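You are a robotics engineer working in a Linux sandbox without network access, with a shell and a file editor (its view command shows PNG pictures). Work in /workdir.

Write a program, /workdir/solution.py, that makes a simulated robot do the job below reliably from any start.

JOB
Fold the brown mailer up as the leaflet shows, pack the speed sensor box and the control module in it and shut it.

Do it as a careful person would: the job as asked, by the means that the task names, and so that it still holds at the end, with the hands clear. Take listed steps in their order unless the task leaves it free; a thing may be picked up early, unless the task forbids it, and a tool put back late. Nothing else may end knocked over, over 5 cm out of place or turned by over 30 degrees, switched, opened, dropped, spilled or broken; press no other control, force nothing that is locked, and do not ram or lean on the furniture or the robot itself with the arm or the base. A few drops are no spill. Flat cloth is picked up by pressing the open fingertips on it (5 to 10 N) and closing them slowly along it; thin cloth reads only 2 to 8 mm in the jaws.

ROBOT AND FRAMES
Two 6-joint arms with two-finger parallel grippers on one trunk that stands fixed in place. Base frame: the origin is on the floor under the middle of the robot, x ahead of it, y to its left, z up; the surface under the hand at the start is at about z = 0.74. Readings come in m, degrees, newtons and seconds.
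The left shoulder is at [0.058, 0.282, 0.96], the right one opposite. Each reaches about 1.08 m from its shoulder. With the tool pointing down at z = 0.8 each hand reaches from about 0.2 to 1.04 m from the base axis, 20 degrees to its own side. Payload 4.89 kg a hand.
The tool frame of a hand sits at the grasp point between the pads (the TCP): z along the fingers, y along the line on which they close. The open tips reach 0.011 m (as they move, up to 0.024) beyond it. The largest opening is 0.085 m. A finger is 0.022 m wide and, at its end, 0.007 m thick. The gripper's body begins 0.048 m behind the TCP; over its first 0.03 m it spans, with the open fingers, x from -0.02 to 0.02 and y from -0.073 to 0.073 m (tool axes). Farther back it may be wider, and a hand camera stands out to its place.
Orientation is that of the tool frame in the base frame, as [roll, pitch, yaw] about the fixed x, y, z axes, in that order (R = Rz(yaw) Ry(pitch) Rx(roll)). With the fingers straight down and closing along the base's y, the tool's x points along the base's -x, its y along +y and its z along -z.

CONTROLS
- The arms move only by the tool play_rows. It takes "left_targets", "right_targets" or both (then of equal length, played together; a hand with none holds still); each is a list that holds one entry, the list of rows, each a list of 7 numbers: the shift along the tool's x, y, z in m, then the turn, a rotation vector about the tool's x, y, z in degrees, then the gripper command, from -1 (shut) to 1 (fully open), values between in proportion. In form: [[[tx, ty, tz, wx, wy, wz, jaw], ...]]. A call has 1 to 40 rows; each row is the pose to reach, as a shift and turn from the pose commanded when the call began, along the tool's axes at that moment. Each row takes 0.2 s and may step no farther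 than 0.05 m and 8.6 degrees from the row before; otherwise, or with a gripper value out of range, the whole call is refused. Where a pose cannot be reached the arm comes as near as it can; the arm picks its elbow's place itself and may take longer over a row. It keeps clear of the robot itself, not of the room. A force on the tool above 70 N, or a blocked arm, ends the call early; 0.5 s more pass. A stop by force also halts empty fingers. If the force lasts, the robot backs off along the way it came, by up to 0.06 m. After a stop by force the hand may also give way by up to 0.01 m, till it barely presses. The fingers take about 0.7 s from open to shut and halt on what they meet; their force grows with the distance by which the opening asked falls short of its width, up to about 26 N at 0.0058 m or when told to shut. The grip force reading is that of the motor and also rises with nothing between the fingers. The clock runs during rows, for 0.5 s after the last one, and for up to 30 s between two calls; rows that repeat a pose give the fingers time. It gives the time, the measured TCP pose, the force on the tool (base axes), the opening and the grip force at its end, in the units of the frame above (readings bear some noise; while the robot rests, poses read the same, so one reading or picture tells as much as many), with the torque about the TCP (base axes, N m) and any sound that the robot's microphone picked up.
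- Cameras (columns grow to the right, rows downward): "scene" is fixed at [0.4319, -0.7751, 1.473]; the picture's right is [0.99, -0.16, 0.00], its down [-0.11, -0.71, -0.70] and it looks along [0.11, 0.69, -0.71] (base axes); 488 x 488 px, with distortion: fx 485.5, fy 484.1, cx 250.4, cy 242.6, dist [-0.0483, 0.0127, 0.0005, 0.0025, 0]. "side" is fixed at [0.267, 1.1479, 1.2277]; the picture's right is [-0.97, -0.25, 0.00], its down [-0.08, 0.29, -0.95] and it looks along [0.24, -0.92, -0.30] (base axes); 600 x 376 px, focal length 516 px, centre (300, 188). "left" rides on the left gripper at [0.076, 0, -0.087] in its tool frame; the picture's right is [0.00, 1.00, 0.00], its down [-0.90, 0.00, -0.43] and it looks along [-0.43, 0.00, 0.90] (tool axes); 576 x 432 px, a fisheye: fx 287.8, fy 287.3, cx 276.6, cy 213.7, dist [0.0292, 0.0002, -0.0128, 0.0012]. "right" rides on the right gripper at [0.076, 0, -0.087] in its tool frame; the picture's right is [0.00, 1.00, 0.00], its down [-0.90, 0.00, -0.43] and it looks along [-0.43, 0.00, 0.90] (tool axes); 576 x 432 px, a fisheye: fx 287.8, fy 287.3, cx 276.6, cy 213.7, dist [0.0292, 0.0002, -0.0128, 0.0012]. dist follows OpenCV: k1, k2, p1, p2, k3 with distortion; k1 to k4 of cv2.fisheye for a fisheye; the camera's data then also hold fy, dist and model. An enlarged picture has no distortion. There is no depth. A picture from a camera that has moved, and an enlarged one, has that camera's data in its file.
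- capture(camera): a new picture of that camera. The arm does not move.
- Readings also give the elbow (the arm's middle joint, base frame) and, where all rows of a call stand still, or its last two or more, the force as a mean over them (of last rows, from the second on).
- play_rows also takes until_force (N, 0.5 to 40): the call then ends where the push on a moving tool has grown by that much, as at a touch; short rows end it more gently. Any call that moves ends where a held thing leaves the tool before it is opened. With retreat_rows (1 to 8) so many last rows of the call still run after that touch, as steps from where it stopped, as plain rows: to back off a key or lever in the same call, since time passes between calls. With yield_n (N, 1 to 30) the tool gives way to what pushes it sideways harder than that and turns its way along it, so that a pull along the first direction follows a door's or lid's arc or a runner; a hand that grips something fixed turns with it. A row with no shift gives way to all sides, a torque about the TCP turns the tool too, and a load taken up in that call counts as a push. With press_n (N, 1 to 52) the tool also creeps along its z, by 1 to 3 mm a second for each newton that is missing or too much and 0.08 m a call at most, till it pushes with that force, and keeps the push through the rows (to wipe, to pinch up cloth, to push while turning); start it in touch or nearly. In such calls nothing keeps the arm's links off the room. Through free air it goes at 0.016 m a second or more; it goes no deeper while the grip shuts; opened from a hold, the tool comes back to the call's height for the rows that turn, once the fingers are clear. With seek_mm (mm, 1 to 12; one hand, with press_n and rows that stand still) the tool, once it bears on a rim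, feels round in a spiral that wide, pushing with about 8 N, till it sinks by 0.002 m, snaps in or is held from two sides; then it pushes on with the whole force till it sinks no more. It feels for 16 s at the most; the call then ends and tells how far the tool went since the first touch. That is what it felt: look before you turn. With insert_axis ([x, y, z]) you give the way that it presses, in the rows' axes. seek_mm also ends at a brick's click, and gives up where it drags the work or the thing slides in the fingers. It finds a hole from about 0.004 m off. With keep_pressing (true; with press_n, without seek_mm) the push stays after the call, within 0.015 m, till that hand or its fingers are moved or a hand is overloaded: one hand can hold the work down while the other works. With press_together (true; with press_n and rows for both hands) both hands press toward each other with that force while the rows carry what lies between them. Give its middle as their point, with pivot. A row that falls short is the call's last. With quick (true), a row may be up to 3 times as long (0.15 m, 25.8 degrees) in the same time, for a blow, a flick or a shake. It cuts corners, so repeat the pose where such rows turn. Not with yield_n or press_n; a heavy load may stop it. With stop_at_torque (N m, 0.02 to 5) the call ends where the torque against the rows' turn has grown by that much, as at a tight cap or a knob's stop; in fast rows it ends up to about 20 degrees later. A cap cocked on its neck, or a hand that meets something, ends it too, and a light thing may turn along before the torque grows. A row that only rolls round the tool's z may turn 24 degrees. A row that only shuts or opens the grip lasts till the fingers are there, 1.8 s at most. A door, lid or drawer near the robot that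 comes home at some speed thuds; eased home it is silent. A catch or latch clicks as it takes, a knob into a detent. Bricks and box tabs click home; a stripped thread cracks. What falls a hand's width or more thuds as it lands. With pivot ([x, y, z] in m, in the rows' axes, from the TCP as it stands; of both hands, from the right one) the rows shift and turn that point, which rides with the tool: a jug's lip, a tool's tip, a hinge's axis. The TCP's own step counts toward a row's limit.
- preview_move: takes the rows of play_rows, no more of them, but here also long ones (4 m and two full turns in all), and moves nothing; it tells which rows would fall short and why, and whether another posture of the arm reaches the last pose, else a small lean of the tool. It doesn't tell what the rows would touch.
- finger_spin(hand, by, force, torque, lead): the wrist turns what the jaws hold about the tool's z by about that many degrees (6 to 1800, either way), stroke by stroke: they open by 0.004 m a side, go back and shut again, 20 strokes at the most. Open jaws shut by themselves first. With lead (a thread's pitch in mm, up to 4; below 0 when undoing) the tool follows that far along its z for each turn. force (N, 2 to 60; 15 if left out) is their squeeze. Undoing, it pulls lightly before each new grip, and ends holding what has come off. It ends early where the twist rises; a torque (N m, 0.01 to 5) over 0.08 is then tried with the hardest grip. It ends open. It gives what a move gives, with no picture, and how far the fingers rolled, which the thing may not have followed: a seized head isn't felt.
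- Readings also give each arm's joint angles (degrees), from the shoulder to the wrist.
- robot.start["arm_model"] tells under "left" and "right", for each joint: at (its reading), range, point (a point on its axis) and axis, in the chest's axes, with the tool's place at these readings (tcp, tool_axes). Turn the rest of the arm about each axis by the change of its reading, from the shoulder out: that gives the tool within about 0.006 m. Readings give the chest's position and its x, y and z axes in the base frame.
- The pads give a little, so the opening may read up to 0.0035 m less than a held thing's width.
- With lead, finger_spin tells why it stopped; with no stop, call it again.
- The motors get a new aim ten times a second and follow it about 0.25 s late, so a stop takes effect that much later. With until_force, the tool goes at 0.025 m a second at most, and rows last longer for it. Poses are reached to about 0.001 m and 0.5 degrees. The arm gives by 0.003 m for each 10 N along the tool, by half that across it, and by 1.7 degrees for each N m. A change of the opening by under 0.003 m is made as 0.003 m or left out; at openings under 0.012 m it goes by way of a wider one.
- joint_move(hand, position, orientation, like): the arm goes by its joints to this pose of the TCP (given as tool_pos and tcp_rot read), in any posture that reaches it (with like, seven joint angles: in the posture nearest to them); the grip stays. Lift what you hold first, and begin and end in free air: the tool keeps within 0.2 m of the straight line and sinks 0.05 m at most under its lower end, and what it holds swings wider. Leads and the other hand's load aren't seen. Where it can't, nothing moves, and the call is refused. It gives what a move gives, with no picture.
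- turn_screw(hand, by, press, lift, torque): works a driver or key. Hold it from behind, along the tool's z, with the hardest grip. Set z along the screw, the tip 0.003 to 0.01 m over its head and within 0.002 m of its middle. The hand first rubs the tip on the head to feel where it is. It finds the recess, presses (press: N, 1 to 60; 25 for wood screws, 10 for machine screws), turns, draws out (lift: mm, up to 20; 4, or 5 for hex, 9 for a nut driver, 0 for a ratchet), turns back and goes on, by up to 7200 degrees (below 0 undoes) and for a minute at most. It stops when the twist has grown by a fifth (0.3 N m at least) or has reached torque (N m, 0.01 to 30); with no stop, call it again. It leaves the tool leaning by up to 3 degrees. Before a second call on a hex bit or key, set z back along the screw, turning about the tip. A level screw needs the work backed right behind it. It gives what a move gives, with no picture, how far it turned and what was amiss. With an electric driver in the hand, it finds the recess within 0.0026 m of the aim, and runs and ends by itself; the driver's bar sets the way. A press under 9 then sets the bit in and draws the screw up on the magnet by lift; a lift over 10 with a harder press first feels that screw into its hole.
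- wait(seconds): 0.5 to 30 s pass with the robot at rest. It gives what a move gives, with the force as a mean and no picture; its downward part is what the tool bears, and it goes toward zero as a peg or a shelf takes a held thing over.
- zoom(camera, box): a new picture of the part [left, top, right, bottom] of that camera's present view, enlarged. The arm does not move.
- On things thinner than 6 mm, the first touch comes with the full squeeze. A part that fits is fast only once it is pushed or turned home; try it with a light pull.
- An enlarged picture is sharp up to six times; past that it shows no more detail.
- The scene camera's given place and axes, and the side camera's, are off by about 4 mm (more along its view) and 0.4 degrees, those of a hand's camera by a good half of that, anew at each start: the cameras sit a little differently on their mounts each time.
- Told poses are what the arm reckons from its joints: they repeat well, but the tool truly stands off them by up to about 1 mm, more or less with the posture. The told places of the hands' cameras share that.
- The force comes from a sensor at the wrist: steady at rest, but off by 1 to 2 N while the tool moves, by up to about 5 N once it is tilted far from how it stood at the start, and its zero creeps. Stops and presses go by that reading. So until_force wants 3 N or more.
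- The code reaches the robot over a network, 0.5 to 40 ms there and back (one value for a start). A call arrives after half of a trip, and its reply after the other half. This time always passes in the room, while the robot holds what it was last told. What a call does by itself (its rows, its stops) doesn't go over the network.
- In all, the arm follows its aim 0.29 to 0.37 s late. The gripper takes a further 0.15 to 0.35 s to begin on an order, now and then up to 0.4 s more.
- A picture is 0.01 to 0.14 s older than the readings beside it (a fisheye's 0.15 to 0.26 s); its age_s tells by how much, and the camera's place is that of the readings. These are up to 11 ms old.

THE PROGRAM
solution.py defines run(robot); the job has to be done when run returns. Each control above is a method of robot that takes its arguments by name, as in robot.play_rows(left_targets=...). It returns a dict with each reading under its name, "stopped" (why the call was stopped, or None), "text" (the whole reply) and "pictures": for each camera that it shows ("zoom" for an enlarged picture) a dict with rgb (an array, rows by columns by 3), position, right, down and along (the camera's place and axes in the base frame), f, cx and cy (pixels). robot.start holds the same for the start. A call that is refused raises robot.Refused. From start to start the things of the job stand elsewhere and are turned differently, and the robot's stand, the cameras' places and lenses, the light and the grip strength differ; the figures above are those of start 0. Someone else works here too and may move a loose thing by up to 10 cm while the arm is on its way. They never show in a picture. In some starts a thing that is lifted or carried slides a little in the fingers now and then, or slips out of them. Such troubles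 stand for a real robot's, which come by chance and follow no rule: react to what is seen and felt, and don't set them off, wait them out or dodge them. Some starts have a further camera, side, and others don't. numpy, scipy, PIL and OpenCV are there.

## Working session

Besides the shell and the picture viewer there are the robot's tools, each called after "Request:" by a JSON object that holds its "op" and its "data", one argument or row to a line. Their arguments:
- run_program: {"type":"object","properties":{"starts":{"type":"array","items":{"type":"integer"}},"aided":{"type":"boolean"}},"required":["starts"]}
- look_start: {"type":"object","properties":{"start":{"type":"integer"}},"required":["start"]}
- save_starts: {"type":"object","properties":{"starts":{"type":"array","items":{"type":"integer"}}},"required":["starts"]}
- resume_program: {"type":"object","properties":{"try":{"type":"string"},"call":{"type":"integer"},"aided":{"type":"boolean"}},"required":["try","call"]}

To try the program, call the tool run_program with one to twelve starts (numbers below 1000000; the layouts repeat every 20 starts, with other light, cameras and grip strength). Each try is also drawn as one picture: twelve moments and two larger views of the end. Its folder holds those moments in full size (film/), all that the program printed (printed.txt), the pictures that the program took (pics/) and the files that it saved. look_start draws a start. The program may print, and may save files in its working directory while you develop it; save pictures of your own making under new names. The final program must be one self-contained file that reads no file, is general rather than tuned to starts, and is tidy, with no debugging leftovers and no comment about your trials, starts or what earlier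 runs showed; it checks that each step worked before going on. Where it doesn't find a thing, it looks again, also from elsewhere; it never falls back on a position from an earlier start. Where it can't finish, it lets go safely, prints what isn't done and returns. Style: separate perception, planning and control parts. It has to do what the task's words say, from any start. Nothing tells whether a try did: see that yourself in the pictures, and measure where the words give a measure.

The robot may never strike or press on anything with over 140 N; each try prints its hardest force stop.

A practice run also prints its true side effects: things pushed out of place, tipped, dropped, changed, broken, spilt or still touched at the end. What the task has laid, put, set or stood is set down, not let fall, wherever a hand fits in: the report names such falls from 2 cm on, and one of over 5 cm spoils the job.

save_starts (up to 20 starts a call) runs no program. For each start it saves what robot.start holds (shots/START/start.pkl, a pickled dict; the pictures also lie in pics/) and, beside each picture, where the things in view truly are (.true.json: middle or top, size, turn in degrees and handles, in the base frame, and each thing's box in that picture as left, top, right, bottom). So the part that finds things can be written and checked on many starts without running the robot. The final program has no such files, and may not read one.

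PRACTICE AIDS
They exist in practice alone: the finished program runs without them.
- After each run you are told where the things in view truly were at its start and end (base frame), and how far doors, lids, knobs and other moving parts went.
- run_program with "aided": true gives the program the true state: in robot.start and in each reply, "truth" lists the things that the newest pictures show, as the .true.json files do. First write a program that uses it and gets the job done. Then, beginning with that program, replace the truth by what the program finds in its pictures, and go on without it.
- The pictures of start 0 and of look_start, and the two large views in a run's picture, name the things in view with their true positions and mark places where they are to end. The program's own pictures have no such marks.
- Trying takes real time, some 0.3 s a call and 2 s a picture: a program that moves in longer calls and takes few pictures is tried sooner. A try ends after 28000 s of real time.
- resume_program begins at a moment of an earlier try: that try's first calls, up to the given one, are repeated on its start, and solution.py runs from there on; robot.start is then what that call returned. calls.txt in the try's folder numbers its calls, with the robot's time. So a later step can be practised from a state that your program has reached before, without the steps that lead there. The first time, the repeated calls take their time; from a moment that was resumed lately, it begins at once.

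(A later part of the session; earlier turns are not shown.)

```bash
cd /workdir && cat src/job.py
```

```text
# ======================================================================================
# The job
# ======================================================================================

SURVEYS = (((500, 220, 28), (500, 220, 0)), ((560, 400, 20), (600, 140, -10)))
OVER_FOLD = 160
SQUARE_WING = 93
FITS_IN_TRAY = 62


class Unfinished(Exception):
    """A step failed for good."""


def expect(condition, complaint):
    if not condition:
        raise Trouble(complaint)


class Job:
    def __init__(self, robot):
        self.arms = Arms(robot)
        self.height = TABLE_HEIGHT
        self.edge = self.station = self.mailer = None
        self.places, self.views, self.unsettled, self.packed = {}, [], {}, []
        self.doubt = self.retries = 0
        self.carrier = 'left'

    def agenda(self):
        """(what, how, arguments) in the leaflet's order."""
        return [
            ('find the mailer and the things to pack', self.survey),
            ("lay the blank straight at the table's edge", self.place_blank),
            ('measure the cameras against the blank', self.calibrate),
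            ('raise the tuck flap off the table', self.pry, 'tuck', 'right'),
            *((f'raise the {side} inner wall off the table', self.pry, 'inner', side) for side in ('right', 'left')),
            ('raise the lid off the table', self.lift_lid),
            ('fold the front wall up', self.fold_front),
            ('fold the back wall up', self.fold_back),
            *((f'fold the {side} ears in', self.fold_ears, side) for side in ('right', 'left')),
            *((f'roll the {side} side wall and lock its tab', self.lock_side, side) for side in HANDS),
            ('bend the lid back', self.bend_lid_back),
            *((f'pack the {item.name}', self.pack, item) for item in ITEMS),
            ('fold the wings and the tuck flap', self.fold_lid_flaps),
            ('set the wings square', self.square_wings),
            ('shut the lid', self.shut),
        ]

    # ---- Hands and eyes

    def hand(self, name, frame=None):
        """A hand in the mailer's frame, or in a frame where the mailer is to be."""
        return Hand(self.arms, name, frame or self.mailer.frame, name == 'left')

    def free_hand(self, name):
        """A hand in the table's frame."""
        return Hand(self.arms, name, Frame(UP * self.height, 0), False)

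    def stand(self, pose):
        """The hands go to a pose at the station and to its mirror image."""
        self.arms.fly({name: self.hand(name, self.station).to_base(pose) for name in HANDS}, self.height + CRUISE)

    def views_from(self, pose):
        self.stand(pose)
        return [self.arms.view(name) for name in HANDS]

    def look(self, expected=None):
        """Both hands stand back and the model is fitted afresh, with the creases that were worked on."""
        self.views = self.views_from(watch_pose())
        guess = Mailer(self.mailer.frame, {**self.mailer.angles, **(expected or {})})
        mailer = recognise_mailer(guess, self.views, self.unsettled)
        self.doubt = misfit(mailer, self.views)
        expect(self.doubt < 0.1, 'the mailer does not look as it should')
        self.mailer, self.unsettled = mailer, {}
        return mailer.angles

    def confirm(self, hand):
        """Before hand touches the mailer, the other hand checks that it still lies where it did."""
        expect(misfit(self.mailer, [self.arms.view(OTHER[hand.name])]) < self.doubt + 0.04, 'the mailer has been moved')

    def hold(self, name, pose, force):
        hand = self.hand(name)
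        hand.fly(shifted(pose, dz=50))
        self.confirm(hand)
        hand.press(pose, force)
        return hand

    def pinch_front(self, name, station):
        """Takes the front wall and slides the mailer to station, where the other hand looks how it came to lie."""
        hand, pose = self.hand(name), pinch_on_front(48 if self.packed else 32)
        hand.fly(backed(pose, 70))
        self.confirm(hand)
        hand.move(pose, step=12)
        expect(1 < hand.close() < 6, 'the front wall is not between the fingers')
        self.station = station
        self.unsettled = {'front': (60, 100), 'back': (35, 100)}
        self.mailer = Mailer(self.mailer.frame, {**self.mailer.angles, 'front': 90})
        if not lies_at(self.mailer.frame, station, 2):
            hand = self.hand(name, station)
            hand.move(opened(pose, 0), step=10, turn=3, carrying=True)
            self.mailer = Mailer(station, self.mailer.angles)
            self.hand(OTHER[name], station).fly(watch_pose())
        views = [self.arms.view(OTHER[name])]
        self.mailer = fit_folds(self.mailer, views, {'back': self.unsettled['back']})
        expect(misfit(self.mailer, views) < self.doubt + 0.04, 'the mailer did not follow the fingers')
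        return hand

    def hold_tray(self, name):
        return self.pinch_front(name, station_for_tray(self.edge, self.height))

    @staticmethod
    def let_go(hand):
        hand.release(44)
        hand.move(backed(hand.aim, 80), step=20)

    def bring(self, station, slack):
        """If the mailer lies off station, it is slid there by its front wall."""
        if not lies_at(self.mailer.frame, station, slack):
            self.let_go(self.pinch_front('left', station))
            self.look()

    def retreat(self):
        """Each hand that is near the table lets go and draws back along its fingers."""
        for name in HANDS:
            hand = self.free_hand(name)
            if hand.actual.at[2] < 220:
                if hand.actual.gap > 1:
                    hand.release(max(hand.actual.gap, min(hand.actual.gap + 12, FITS_IN_TRAY)))
                try:
                    hand.move(backed(hand.aim, 20), step=5)
                    hand.move(backed(hand.aim, 60), step=20)
                except Trouble:
                    hand.move(shifted(hand.aim, 0.1 * (500 - hand.aim.at[0]), dz=60), step=10)

    # ---- Finding things and making room

    def survey(self):
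        views = []
        for poses in SURVEYS:
            for pose in poses:
                self.arms.fly({name: self.free_hand(name).to_base(survey_pose(name, *pose)) for name in HANDS},
                              self.height + CRUISE)
                views += [self.arms.view(name) for name in HANDS]
            self.edge = self.edge or find_table_edge(views, self.height)
            if self.edge is None:
                continue
            self.station = self.station or station_at_edge(self.edge, self.height)
            middle = vec(self.edge + 180, 0, self.height)
            for item in ITEMS:
                if item not in self.packed:
                    self.places[item] = find_item_on_table(item, views, self.edge, self.height)
            if self.mailer is None:
                blank = fit_mailer(search_mailer(Mailer(Frame(middle, 0), {}), views, 260, np.arange(0, 360, 4)), views)
                self.mailer = blank if misfit(blank, views) < 0.1 else None
            if self.mailer and all(self.places.values()):
                self.views = views
                return
        raise Trouble('not everything is in sight')

    def place_blank(self, slack=1):
        for _ in range(10):
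            route = blank_route(self.mailer.frame, self.station, self.edge)
            in_the_way = [item for item in ITEMS if is_in_the_way(self.places[item].origin, route)]
            if in_the_way:
                self.park(in_the_way[0], route)
            elif lies_at(self.mailer.frame, self.station, slack):
                return
            else:
                self.drag(route)
        raise Trouble('the blank does not come to its place')

    def drag(self, route):
        paths, end = drag_paths(route, self.edge)
        self.stand(watch_pose())
        for name in HANDS:
            hand = self.free_hand(name)
            hand.fly(shifted(paths[name][0], dz=50))
            if name == HANDS[0]:
                self.confirm(hand)
            depth = hand.press(paths[name][0], 10)
            paths[name] = [hand.to_base(shifted(pose, dz=-depth)) for pose in paths[name]]
        self.arms.move(paths, step=15)
        self.arms.move({name: [shifted(path[-1], dz=height) for height in (4, 8, 12, 40)] for name, path in paths.items()})
        self.mailer = Mailer(end, self.mailer.angles)
        self.look()

    def calibrate(self):
        views = [view for pose in (*calibration_poses(), watch_pose()) for view in self.views_from(pose)]
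        self.mailer = fit_mailer(self.mailer, views, mounts=self.arms.mounts)
        expect(misfit(self.mailer, views) < 0.02, 'the pictures of the blank disagree')

    # ---- The items

    def pick(self, item):
        """Takes an item from the table, after a close look, and lifts it just clear."""
        for _ in range(4):
            if self.places[item] is None:
                self.survey()
            place = self.places[item]
            expect(not is_between_walls(place.origin, self.mailer), f'the {item.name} lies askew in the mailer')
            hand = self.free_hand('left' if place.origin[1] > 0 else 'right')
            easy = -135 * SIDE[hand.name]
            grip = over_item(place.origin - UP * self.height, easy + wrapped(place.yaw - easy, 180), item.width)
            if np.linalg.norm((hand.aim.at - grip.at)[:2]) < 15 and hand.aim.at[2] < 160:
                break
            hand.fly(opened(shifted(grip, dz=110), WIDE_OPEN))
            self.places[item] = find_item(item, [self.arms.view(hand.name)], place.origin, 120)
        else:
            raise Trouble(f'the {item.name} does not keep its place')
        self.take(hand, item, opened(grip, item.width + 26))
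        return hand

    @staticmethod
    def take(hand, item, grip):
        hand.move(backed(grip, 35))
        expect(not hand.move(grip, step=5, until_force=8), f'the fingers met something beside the {item.name}')
        expect(abs(hand.close(item.width - 5) - item.width) < 3.5, f'the {item.name} is not in the fingers')
        hand.move(shifted(hand.aim, dz=12), step=6, carrying=True)

    def park(self, item, route):
        spots = [spot for spot in parking_places(self.places[item].origin, route, self.edge)
                 if is_bare_table(self.views, vec(*spot[:2], self.height), 55)]
        spot = (spots or parking_places(self.places[item].origin, route, self.edge))[0]
        hand = self.pick(item)
        hand.move(hand.aim._replace(at=vec(*spot[:2], hand.aim.at[2])), step=20, carrying=True)
        self.set_down(hand, item)

    def set_down(self, hand, item):
        hand.move(shifted(hand.aim, dz=-12), step=4, until_force=5)
        spot = vec(*hand.to_base(hand.aim).at[:2], self.height + item.height)
        hand.release(item.width + 26)
        hand.move(opened(shifted(hand.aim, dz=110), WIDE_OPEN))
        self.places[item] = find_item(item, [self.arms.view(hand.name)], spot, 120)
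        expect(self.places[item], f'the {item.name} is not where it was set down')
        hand.move(shifted(hand.aim, dz=CRUISE - hand.aim.at[2]))

    def pack(self, item):
        floor = CARD + sum(other.height for other in self.packed)
        if not (self.retries and self.recover(item, floor)):
            self.bring(station_for_tray(self.edge, self.height), 8)
            self.carrier = self.pick(item).name
            self.put_in(self.hand(self.carrier), item, floor)
        self.settle(item, floor)
        self.packed.append(item)
        self.look()

    def put_in(self, hand, item, floor):
        """Carries the item low to the mailer and over its side. If it can't go in, it is set down beside it."""
        inside, above, beside = packing_poses(item, floor + item.height)
        low = shifted(beside, dz=hand.aim.at[2] - beside.at[2])
        hand.move(low, step=25, carrying=True)
        try:
            self.confirm(hand)
        except Trouble:
            self.set_down(hand, item)
            raise
        hand.move(beside, above, step=25, carrying=True)
        hand.move(inside, step=5, until_force=10, carrying=True)
        if hand.actual.at[2] > inside.at[2] + 12:
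            hand.move(above, beside, low, step=20, carrying=True)
            self.set_down(hand, item)
            raise Trouble(f'the {item.name} does not go in')
        hand.release(item.width + 5)
        hand.move(opened(above, item.width + 5), step=20)

    def peer(self):
        """A picture of the mailer from above, by the hand that last carried an item."""
        hand = self.hand(self.carrier)
        hand.fly(PEERING, 0 if abs(hand.aim.at[0]) < 80 else CRUISE)
        return self.arms.view(hand.name)

    def recover(self, item, floor):
        """Looks whether the item has fallen at the mailer, and takes it off the wall. True if it lies inside."""
        side = SIDE[self.carrier]
        places = [(side * u, z, side * tilt) for u, z, tilt in resting_places(item, floor)]
        lie = find_item_at_mailer(item, [*self.views, self.peer()], self.mailer.frame, places)
        if lie and is_inside(lie):
            return True
        self.stand(watch_pose())
        if lie and is_on_wall(lie):
            self.take_off_wall(item, lie)
            self.look()
        elif lie:
            self.places[item] = Frame(self.mailer.frame.to_base(lie.at), self.mailer.frame.yaw + lie.yaw)
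        return False

    def take_off_wall(self, item, lie):
        """The hand that the item's top faces lifts it, levels it and sets it down beside the mailer."""
        self.carrier = 'right' if (lie.tilt or lie.at[0]) > 0 else 'left'
        hand = self.hand(self.carrier)
        grip = across_leaning(item, lie, SIDE[hand.name])
        hand.fly(backed(grip, 90))
        self.take(hand, item, grip)
        high, out, low = (over_item(vec(u, -5, z + item.height), 180, item.width)._replace(gap=hand.aim.gap)
                          for u, z in ((grip.at[0], 95), (210, 95), (210, 12)))
        hand.move(hand.aim._replace(at=high.at), high, out, low, step=15, carrying=True)
        self.set_down(hand, item)

    def settle(self, item, floor):
        """Checks that the item lies flat inside, and slides it out of the way of the lid's flaps."""
        for _ in range(3):
            lie = find_item_at_mailer(item, [self.peer()], self.mailer.frame, resting_places(item, floor)[:1])
            expect(lie, f'the {item.name} does not lie in the mailer')
            shift = shift_to_clear(item, lie)
            if abs(shift).max() < 6.5:
                return
            self.stand(watch_pose())
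            hand = self.hand('right' if lie.at[0] > 0 else 'left')
            holder = self.hold(OTHER[hand.name], hold_on_side_wall(), 30)
            hand.fly(shifted(on_packed(lie), dz=70))
            hand.press(on_packed(lie), 8)
            hand.move(shifted(hand.aim, *DRAG_GAIN * shift), step=3)
            hand.lift_off()
            holder.lift_off()
            self.look()
        raise Trouble(f'the {item.name} lies in the way of the flaps')

    # ---- Folding

    def pry(self, flap, side):
        name = flap if flap == 'tuck' else f'{side} inner'
        if self.mailer.angles.get(name, 0) > 14:
            return
        self.place_blank(slack=2.5)
        holder = self.hold(OTHER[side], HOLD_ON_LID if flap == 'tuck' else HOLD_ON_FAR_WALL, 30)
        hand, out = self.hand(side), crease({}, FLAPS[flap][0])[1]
        first, squeeze = max(self.mailer.angles.get(name, 0), 0), min(7.5 + 1.5 * self.retries, 11)
        beside = on_flap_edge(flap, 0, -8)
        aside = shifted(beside, 120, -60, 80) if flap == 'tuck' else shifted(beside, dz=80)
        hand.fly(aside, 90)
        hand.move(shifted(beside, dz=30))
        hand.move(shifted(beside, dz=3.5), step=9)
        hand.move(shifted(beside, dz=-2.3), step=0.8)
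        table = hand.actual.at[2] - beside.at[2]
        hand.move(*(shifted(on_flap_edge(flap, 0, depth), dz=table - 2.3) for depth in (-8, 6)), step=1.5)
        found = hand.actual.at - on_flap_edge(flap, first, 0).at
        self.unsettled = {name: (0, 60)}
        hand.move(*(shifted(on_flap_edge(flap, angle, squeeze), *(found - UP * np.interp(angle - first, [0, 5], [2.5, 0])))
                    for angle in steps(first, 60 if flap == 'tuck' else 65, 5)))
        hand.move(*(shifted(hand.aim, *(out + 0.3 * UP) * distance) for distance in (5, 10, 20, 30)), aside)
        holder.lift_off()
        expect(self.look({name: 25})[name] > 14, 'the flap stayed down')

    def lift_lid(self):
        if self.mailer.angles.get('back', 0) > 35:
            return
        self.place_blank(slack=2.5)
        holder, hand = self.hold('left', HOLD_FOR_LIFT, 34), self.hand('right')
        path = lid_lift_path(108)
        first = path[0][1]
        hand.fly(shifted(first, du=25, dz=25))
        hand.move(shifted(first, du=22, dz=3), shifted(first, du=18), step=5)
        self.unsettled = {'back': (0, 90), 'lid': (-10, 50), 'tuck': (10, 70)}
        hand.move(*(pose for _, pose in path), step=15)
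        hand.move(*(pose for angle, pose in path[::-1] if angle >= 45))
        hand.move(shifted(hand.aim, 90, 20, 10))
        holder.lift_off()
        expect(self.look({'back': 50, 'lid': 3, 'tuck': 31})['back'] > 35, 'the lid stayed down')

    @staticmethod
    def over_fold(hand, name, pose_at):
        """From 140 degrees on, pushes until the wall, felt by the fingertips, is bent far enough to rest upright."""
        told = 140
        for _ in range(6):
            lacking = OVER_FOLD - wall_angle_at(name, opened(hand.actual, 0))
            if lacking < 1.5 or told >= 185:
                break
            further = min(told + min(15, 1.1 * lacking), 185)
            hand.move(*map(pose_at, steps(told, further, 1.5)[1:]))
            told = further
        hand.move(*map(pose_at, steps(told, 108, 5)))
        return lacking < 8

    def fold_front(self):
        first = self.mailer.angles.get('front', 0) - 15
        if first < 0:
            self.place_blank(slack=2)
        elif first > 50:
            self.bring(self.station, 3)
        holder, hand, first = self.hold('left', HOLD_ON_BASE, 42), self.hand('right'), max(first, 0)
        hand.fly(shifted(on_front(first), dv=-10, dz=30))
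        hand.move(shifted(on_front(first), dv=-8), on_front(first), step=5)
        self.unsettled = {'front': (0, 120), 'left front ear': (-60, 10), 'right front ear': (-60, 10)}
        hand.move(*map(on_front, steps(first, 140, 4)))
        bent = self.over_fold(hand, 'front', on_front)
        hand.move(*map(on_front, steps(108, 75, 5)))
        hand.move(shifted(hand.aim, dv=-10, dz=60))
        holder.lift_off()
        angles = self.look({'front': 85, 'left front ear': -30, 'right front ear': -30})
        expect(bent and angles['front'] > 65, 'the front wall does not stay up')

    def fold_back(self):
        self.bring(station_for_back(self.edge, self.height), 2)
        holder, hand = self.hold('left', HOLD_ON_SIDE_FLAP, 44), self.hand('right')
        first = min(self.mailer.angles['back'] - 8, 75)
        hand.fly(shifted(on_back(first), 220, 30, 20))
        hand.move(shifted(on_back(first), 60, 40, 10), on_back(first))
        self.unsettled = {'back': (40, 120), 'front': (60, 100), 'left back ear': (-60, 10), 'right back ear': (-60, 10)}
        hand.move(*map(on_back, np.r_[steps(first, 88, 4), steps(90, 108, 2), steps(112, 140, 4)]))
        bent = self.over_fold(hand, 'back', on_back)
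        hand.move(shifted(hand.aim, dv=70, dz=10))
        holder.lift_off()
        angles = self.look({'back': 88, 'lid': 0, 'left back ear': -27, 'right back ear': -27})
        expect(bent and angles['back'] > 68, 'the back wall does not stay up')

    def fold_ears(self, side):
        holder, hand = self.hold_tray(OTHER[side]), self.hand(side)
        names = [f'{side} back ear', f'{side} front ear']
        self.unsettled.update({name: (-40, 100) for name in names})
        for wall, last, entry in (('back', 165, (70, 20, 35)), ('front', 160, (0, -10, 40))):
            path = ear_path(wall, last)
            hand.fly(shifted(path[0][1], *entry), 190)
            hand.move(path[0][1], step=15)
            expect(not hand.move(*(pose for _, pose in path), until_force=9), 'an ear jams')
            hand.move(*(pose for angle, pose in path[::-1] if angle > 62))
            hand.move(backed(hand.aim, 70))
        self.let_go(holder)
        angles = self.look({'back': 78, 'front': 86, **dict.fromkeys(names, 82)})
        expect(min(angles[name] for name in names) > 55, 'an ear still stands out')

    def stand_back_wall(self, hand):
        first = self.mailer.angles['back'] - 15
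        hand.fly(shifted(behind_lid(first), du=150))
        hand.move(*map(behind_lid, steps(first, 98, 5)))
        hand.move(behind_lid(78), shifted(behind_lid(78), du=150))

    def lock_side(self, side):
        if self.mailer.angles.get(f'{side} outer', 0) > 82:
            return
        holder, hand = self.hold_tray(OTHER[side]), self.hand(side)
        if self.mailer.angles['back'] < 84:
            self.stand_back_wall(hand)
        path, clicks = side_path(), self.arms.clicks
        hand.fly(shifted(path[0], du=20, dz=40), 170)
        hand.move(shifted(path[0], du=15, dz=6), step=15)
        hand.move(path[0], step=5)
        self.unsettled.update({f'{side} outer': (0, 95), f'{side} top': (0, 100), f'{side} inner': (10, 110)})
        hand.move(*path, step=15)
        hand.move(on_ridge(28, 15, 82), on_ridge(38, 13, 70), step=8, turn=5)
        hand.move(on_ridge(38, 13, 54), step=3)
        hand.close()
        self.press_home(hand, clicks)
        hand.move(on_ridge(38, 0, 62), step=4)
        hand.release(30)
        hand.move(backed(hand.aim, 90))
        self.let_go(holder)
        locked = {name: angle for name, angle in TRAY.items() if name.startswith(side)}
        expect(self.look({'back': 88, 'front': 90, **locked})[f'{side} outer'] > 82, 'the side wall sprang open')

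    def press_home(self, hand, clicks):
        """The palm presses on the ridge in small steps: until the tab clicks, and two more to seat it."""
        seating = 0
        for height in range(48, 35, -2):
            hand.move(*[on_ridge(38, 0, height)] * 3, step=2)
            seating += self.arms.clicks > clicks
            if seating > 2 or hand.force[2] > (44 if seating else 52):
                return

    def bend_lid_back(self):
        holder, hand = self.hold_tray('left'), self.hand('right')
        first = self.mailer.angles['back'] - 90 + self.mailer.angles['lid'] + 10
        hand.fly(shifted(before_lid(first), du=110, dz=20))
        self.unsettled = {'lid': (-70, 20)}
        hand.move(*map(before_lid, steps(first, -86, 6)))
        hand.move(*map(before_lid, steps(-80, -25, 8)))
        hand.move(shifted(hand.aim, du=110, dz=20))
        self.let_go(holder)
        expect(self.look({**TRAY, 'lid': -41})['lid'] < -25, 'the lid is still over the box')

    def fold_lid_flaps(self):
        """One hand holds the lid while the other folds a wing, then they swap. A half-folded wing gives no hold."""
        self.bring(station_for_tray(self.edge, self.height), 4)
        lid, wings = self.mailer.angles['lid'], {name: self.mailer.angles.get(f'{name} wing', 0) for name in HANDS}
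        hands = {name: self.hand(name) for name in sorted(HANDS, key=lambda name: 25 < wings[name] < 88)}
        holder, folder = hands.values()
        flat, start = wings[holder.name] <= 25, on_wing(lid, -20, 0)
        holder.fly(backed(across_lid(lid, 44) if flat else on_wing(lid, 50, 48), 100))
        self.confirm(holder)
        folder.fly(backed(start, 70))
        self.unsettled = {'lid': (-70, 0), 'tuck': (20, 100), 'left wing': (0, 130), 'right wing': (0, 130)}
        if flat:
            holder.move(across_lid(lid, 44), step=15)
            expect(1 < holder.close() < 12, 'the lid is not between the fingers')
        else:
            self.squeeze_wing(holder, lid)
        self.raise_wing(folder, lid)
        self.squeeze_wing(folder, lid)
        if flat:
            holder.release(44)
            holder.move(backed(holder.aim, 85), backed(start, 60))
            self.raise_wing(holder, lid)
            self.squeeze_wing(holder, lid)
        self.leave_wing(hands['right'], lid)
        self.bend_tuck(hands['right'], lid)
        self.leave_wing(hands['left'], lid)
        angles = self.look({'tuck': 59, 'left wing': 103, 'right wing': 103})
        expect(min(angles['left wing'], angles['right wing']) > 88 and angles['tuck'] > 45, 'a flap of the lid sprang back')

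    @staticmethod
    def raise_wing(hand, lid):
        """With shut fingers, since an open fingertip curls in when its back is loaded."""
        hand.move(on_wing(lid, -20, 0), step=20)
        hand.move(*(on_wing(lid, angle, 0) for angle in np.r_[steps(-20, 115, 8), steps(105, 50, 12)]))

    @staticmethod
    def squeeze_wing(hand, lid):
        hand.move(*[on_wing(lid, 50, 48)] * 3, step=15)
        hand.move(*(on_wing(lid, angle, 48) for angle in steps(50, 150, 7)))
        expect(hand.actual.gap < 28, 'the wing is wedged between the fingers')
        hand.move(across_lid(lid, 6, 1.5), across_lid(lid, 0, 1.5), step=4)
        expect(2 < hand.actual.gap < 12, 'the wing does not lie against the lid')

    @staticmethod
    def leave_wing(hand, lid):
        path = [on_wing(lid, angle, 48) for angle in steps(150, 72, 8)]
        hand.release(path[0].gap)
        hand.move(*path)
        hand.move(backed(hand.aim, 80))

    @staticmethod
    def bend_tuck(hand, lid):
        hand.fly(backed(on_tuck(lid, 5), 40), 220)
        hand.move(*(on_tuck(lid, angle) for angle in np.r_[steps(5, 122, 7), steps(115, 40, 10)]))
        hand.move(shifted(hand.aim, du=100, dz=30))

    def square_wings(self):
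        """Both hands ease the over-folded wings outward at once, so that their pushes cancel."""
        lid, hands = self.mailer.angles['lid'], [self.hand(name) for name in HANDS]
        first = inside_wing(lid, 120)
        self.arms.fly({hand.name: hand.to_base(backed(first, 60)) for hand in hands}, self.height + CRUISE)
        self.unsettled = {'lid': (-70, 0), 'left wing': (60, 120), 'right wing': (60, 120)}
        for path, step in (([first], 15), ([inside_wing(lid, SQUARE_WING)] * 2, 3), ([first, backed(first, 60)], 15)):
            self.arms.move({hand.name: list(map(hand.to_base, path)) for hand in hands}, step=step)
        angles = self.look({'left wing': 94, 'right wing': 94})
        expect(min(angles['left wing'], angles['right wing']) > 78, 'a wing stands out')

    def shut(self):
        self.bring(station_for_tray(self.edge, self.height), 8)
        holder, hand = self.hold('left', hold_on_side_wall(), 30), self.hand('right')
        path = shut_path(self.mailer.angles['lid'] - 17)
        hand.fly(shifted(path[0], dz=70))
        hand.move(path[0], step=20)
        self.unsettled = {'lid': (-40, 95), 'tuck': (40, 110)}
        hand.move(*path[1:16])
        expect(holder.force[2] > 12, 'the mailer slid from under the fingers')
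        hand.move(*path[16:], step=12, turn=4)
        hand.move(shifted(path[-1], dz=-4), step=2)
        hand.move(shifted(path[-1], dz=70), step=10)
        holder.lift_off()
        angles = self.look({'lid': 91, 'tuck': 88})
        expect(angles['lid'] > 85 and angles['tuck'] > 78, 'the lid is not shut')

    # ---- The whole

    def attempt(self, what, how, *arguments):
        """Does a step; after trouble the hands draw back, look again and try it anew."""
        for self.retries in range(6):
            try:
                if self.retries:
                    self.retreat()
                    if self.mailer:
                        self.look()
                return how(*arguments)
            except Trouble as trouble:
                print(f'Trouble while trying to {what}: {trouble}.')
        raise Unfinished

    def run(self):
        remaining = self.agenda()
        try:
            while remaining:
                self.attempt(*remaining[0])
                remaining.pop(0)
            print('The mailer is folded, packed and shut.')
        except Unfinished:
            try:
                self.retreat()
            except Trouble as trouble:
                print(f'The hands could not draw back fully: {trouble}.')
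            print('Not done: ' + '; '.join(what for what, *_ in remaining) + '.')


def run(robot):
    Job(robot).run()
```

```bash
cd /workdir && cat src/ctrl.py && cat m.py && ./m.py 59_37 14
```

```text
# ======================================================================================
# Control
# ======================================================================================

LOWEST_AZIMUTH = {'left': -45, 'right': 45}
CRUISE = 270


class Trouble(Exception):
    """A step did not go as planned."""


def angle_between(axes, other):
    return np.degrees(Rotation.from_matrix(axes.T @ other).magnitude())


def rows_through(pose, path, step, turn):
    """Poses from pose along path, no more than step and turn apart."""
    rows = []
    for goal in path:
        twist = Rotation.from_matrix(pose.axes.T @ goal.axes).as_rotvec(degrees=True)
        count = int(max(np.linalg.norm(goal.at - pose.at) / step, np.linalg.norm(twist) / turn) - 1e-6) + 1
        rows += [Pose(pose.at + (goal.at - pose.at) * share, pose.axes @ rotation(*twist * share),
                      pose.gap + (goal.gap - pose.gap) * share) for share in np.arange(1, count + 1) / count]
        pose = goal
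    return rows


def leans_of(axes, hand):
    """The inverse of attitude(), with the azimuth in the range that this hand's wrist covers."""
    up = -axes[:, 2]
    level = np.hypot(up[0], up[1])
    lean = up[:2] / max(level, 1e-9) * np.degrees(np.arctan2(level, up[2]))
    x = rotation(lean[1], -lean[0], 0) @ axes[:, 0]
    return vec(*lean, (np.degrees(np.arctan2(x[1], x[0])) - LOWEST_AZIMUTH[hand]) % 360 + LOWEST_AZIMUTH[hand])


class Arms:
    """Both arms, in the base frame. It keeps track of the poses that the robot was last told."""

    def __init__(self, robot):
        self.robot, self.reading = robot, robot.start
        self.aims = {hand: self.sensed(hand) for hand in HANDS}
        self.mounts = {hand: np.zeros(6) for hand in HANDS}
        self.clicks = 0

    def sensed(self, hand):
        axes = Rotation.from_euler('xyz', self.reading[f'{hand}_tcp_rot'], degrees=True).as_matrix()
        return Pose(1000 * vec(*self.reading[f'{hand}_tool_pos']), axes, 1000 * self.reading[f'{hand}_gripper_width'])

    def force(self, hand):
        """The force on a tool: its mean, if the last rows stood still."""
        return vec(*self.reading.get(f'{hand}_mean force', self.reading[f'{hand}_wrist_force']))

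    def rebase(self, hand):
        self.aims[hand] = opened(self.sensed(hand), self.aims[hand].gap)

    def view(self, hand):
        picture = self.robot.capture(camera=hand)['pictures'][hand]
        return View(hand, picture, {name: self.sensed(name) for name in HANDS}, self.mounts[hand])

    def move(self, paths, step=30, turn=8, carrying=False, **options):
        """Plays each hand's path. True if a touch, asked for by until_force, ended it."""
        rows = {hand: rows_through(self.aims[hand], path, step, turn) for hand, path in paths.items()}
        count = max(map(len, rows.values()))
        rows = {hand: own + own[-1:] * (count - len(own)) for hand, own in rows.items()}
        for first in range(0, count, 40):
            batch = {hand: own[first:first + 40] for hand, own in rows.items()}
            stopped = self.play(batch, options)
            if not stopped:
                continue
            if 'held thing' in stopped:
                if carrying:
                    raise Trouble('it slipped from the fingers')
                rest = {hand: own[first + self.nearest(hand, batch[hand]):] for hand, own in rows.items()}
                return self.move(rest, step, turn, **options)
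            if 'until_force' in options and 'fell short' not in stopped:
                return True
            raise Trouble(f'a move ended early ({stopped})')
        return False

    def nearest(self, hand, poses):
        return int(np.argmin([np.linalg.norm(pose.at - self.aims[hand].at) for pose in poses]))

    def play(self, batch, options):
        """One call. A hand that ends farther from its aim than its load explains has fallen short of it."""
        targets, loads = {}, {hand: np.linalg.norm(self.force(hand)) for hand in batch}
        for hand, poses in batch.items():
            at, axes, _ = self.aims[hand]
            targets[f'{hand}_targets'] = [[
                np.r_[axes.T @ (pose.at - at) / 1000, Rotation.from_matrix(axes.T @ pose.axes).as_rotvec(degrees=True),
                      np.clip(2 * pose.gap / WIDE_OPEN - 1, -1, 1)].tolist() for pose in poses]]
        try:
            self.reading = self.robot.play_rows(**targets, **options)
        except self.robot.Refused as refusal:
            raise Trouble(f'the move was refused: {refusal}') from None
        self.clicks += 'click' in self.reading['text']
        stopped = self.reading['stopped']
        for hand, poses in batch.items():
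            self.aims[hand] = poses[-1]
            load = max(loads[hand], np.linalg.norm(self.force(hand)))
            unexplained = np.linalg.norm(self.sensed(hand).at - poses[-1].at) - load / 1.5
            if stopped or unexplained > 3:
                self.rebase(hand)
            if not stopped and unexplained > 12:
                stopped = f'the {hand} hand fell short'
        for hand in HANDS:
            if stopped and f'({hand} hand)' in stopped:
                self.rebase(hand)
        return stopped

    def fly(self, goals, height):
        """Up to height at least, across while the hand turns, and down to the goal."""
        paths = {}
        for hand, goal in goals.items():
            start = self.aims[hand]
            first, last = (np.r_[pose.at[:2], max(height, pose.at[2]), leans_of(pose.axes, hand)] for pose in (start, goal))
            count = int(max(np.linalg.norm((last - first)[:3]) / 40, np.linalg.norm((last - first)[3:]) / 7.5)) + 1
            across = [Pose(row[:3], attitude(*row[3:]), goal.gap) for row in np.linspace(first, last, count + 1)[1:]]
            paths[hand] = [start._replace(at=first[:3]), *across, goal, goal]
        self.move(paths, step=45, turn=8.4)
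        for hand, goal in goals.items():
            sensed = self.sensed(hand)
            if np.linalg.norm(sensed.at - goal.at) > 1.5 or angle_between(sensed.axes, goal.axes) > 0.8:
                self.rebase(hand)


class Hand:
    """One hand, told in a frame on the table. A mirrored hand plays the mirror image of what it is told."""

    def __init__(self, arms, name, frame, mirror):
        self.arms, self.name, self.frame, self.mirror = arms, name, frame, mirror

    def to_base(self, pose):
        at, axes, gap = mirrored(pose) if self.mirror else pose
        return Pose(self.frame.to_base(at), self.frame.axes @ axes, gap)

    def from_base(self, pose):
        pose = Pose(self.frame.from_base(pose.at), self.frame.axes.T @ pose.axes, pose.gap)
        return mirrored(pose) if self.mirror else pose

    @property
    def aim(self):
        return self.from_base(self.arms.aims[self.name])

    @property
    def actual(self):
        return self.from_base(self.arms.sensed(self.name))

    @property
    def force(self):
        return self.frame.axes.T @ self.arms.force(self.name) * vec(-1 if self.mirror else 1, 1, 1)

    def move(self, *path, **options):
        return self.arms.move({self.name: [self.to_base(pose) for pose in path]}, **options)

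    def fly(self, goal, height=CRUISE):
        self.arms.fly({self.name: self.to_base(goal)}, self.frame.origin[2] + height)

    def close(self, gap=0):
        self.move(opened(self.aim, gap), opened(self.aim, gap))
        return self.actual.gap

    def release(self, gap):
        self.move(opened(self.aim, gap), opened(self.aim, gap))
        self.arms.rebase(self.name)

    def press(self, pose, force):
        """From above pose, comes down on it and bears on it with force. Gives the depth of the aim."""
        self.move(shifted(pose, dz=8), step=15)
        unloaded, depth = self.force[2], min(force / 4, 6)
        for _ in range(4):
            self.move(shifted(pose, dz=-depth), step=2)
            felt = self.force[2] - unloaded
            if felt > 0.9 * force:
                break
            depth += np.clip((force - felt) / max(felt / depth, 3), 1, 6)
        if felt < 0.6 * force:
            raise Trouble('the fingertips found nothing firm to hold')
        return depth

    def lift_off(self):
        self.move(shifted(self.aim, dz=16), step=4)
        self.move(shifted(self.aim, dz=70))
#!/usr/bin/env python3
"""./m.py [final | LAST | RUN STEP [LAST]]  -> solution.py"""
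import sys,glob,pickle,py_compile,os
os.chdir('/workdir'); a=sys.argv[1:]
s=''.join(open(f'src/{f}.py').read() for f in('head','see','plan','ctrl','job'))
if a!=['final']:
    st=None; first=0; last=None
    if len(a)==1: last=int(a[0])
    if len(a)>=2:
        r,_,n=a[0].partition('_'); d=glob.glob(f'runs/{int(r):03d}_start{n or "*"}')[0]; first=int(a[1]); st=pickle.load(open(d+'/dbg.pkl','rb'))['states'][first]; last=int(a[2]) if len(a)>2 else None
        print('resume',d.split('/')[1],'call',st['n'])
    s+=open('src/dbg.py').read()+f'FIRST,LAST,RESUME={first},{last},{st!r}\n'
    if os.path.exists('src/extra.py'): s+=open('src/extra.py').read()
open('solution.py','w').write(s); py_compile.compile('solution.py',doraise=True)
resume 059_start37 call 312
```

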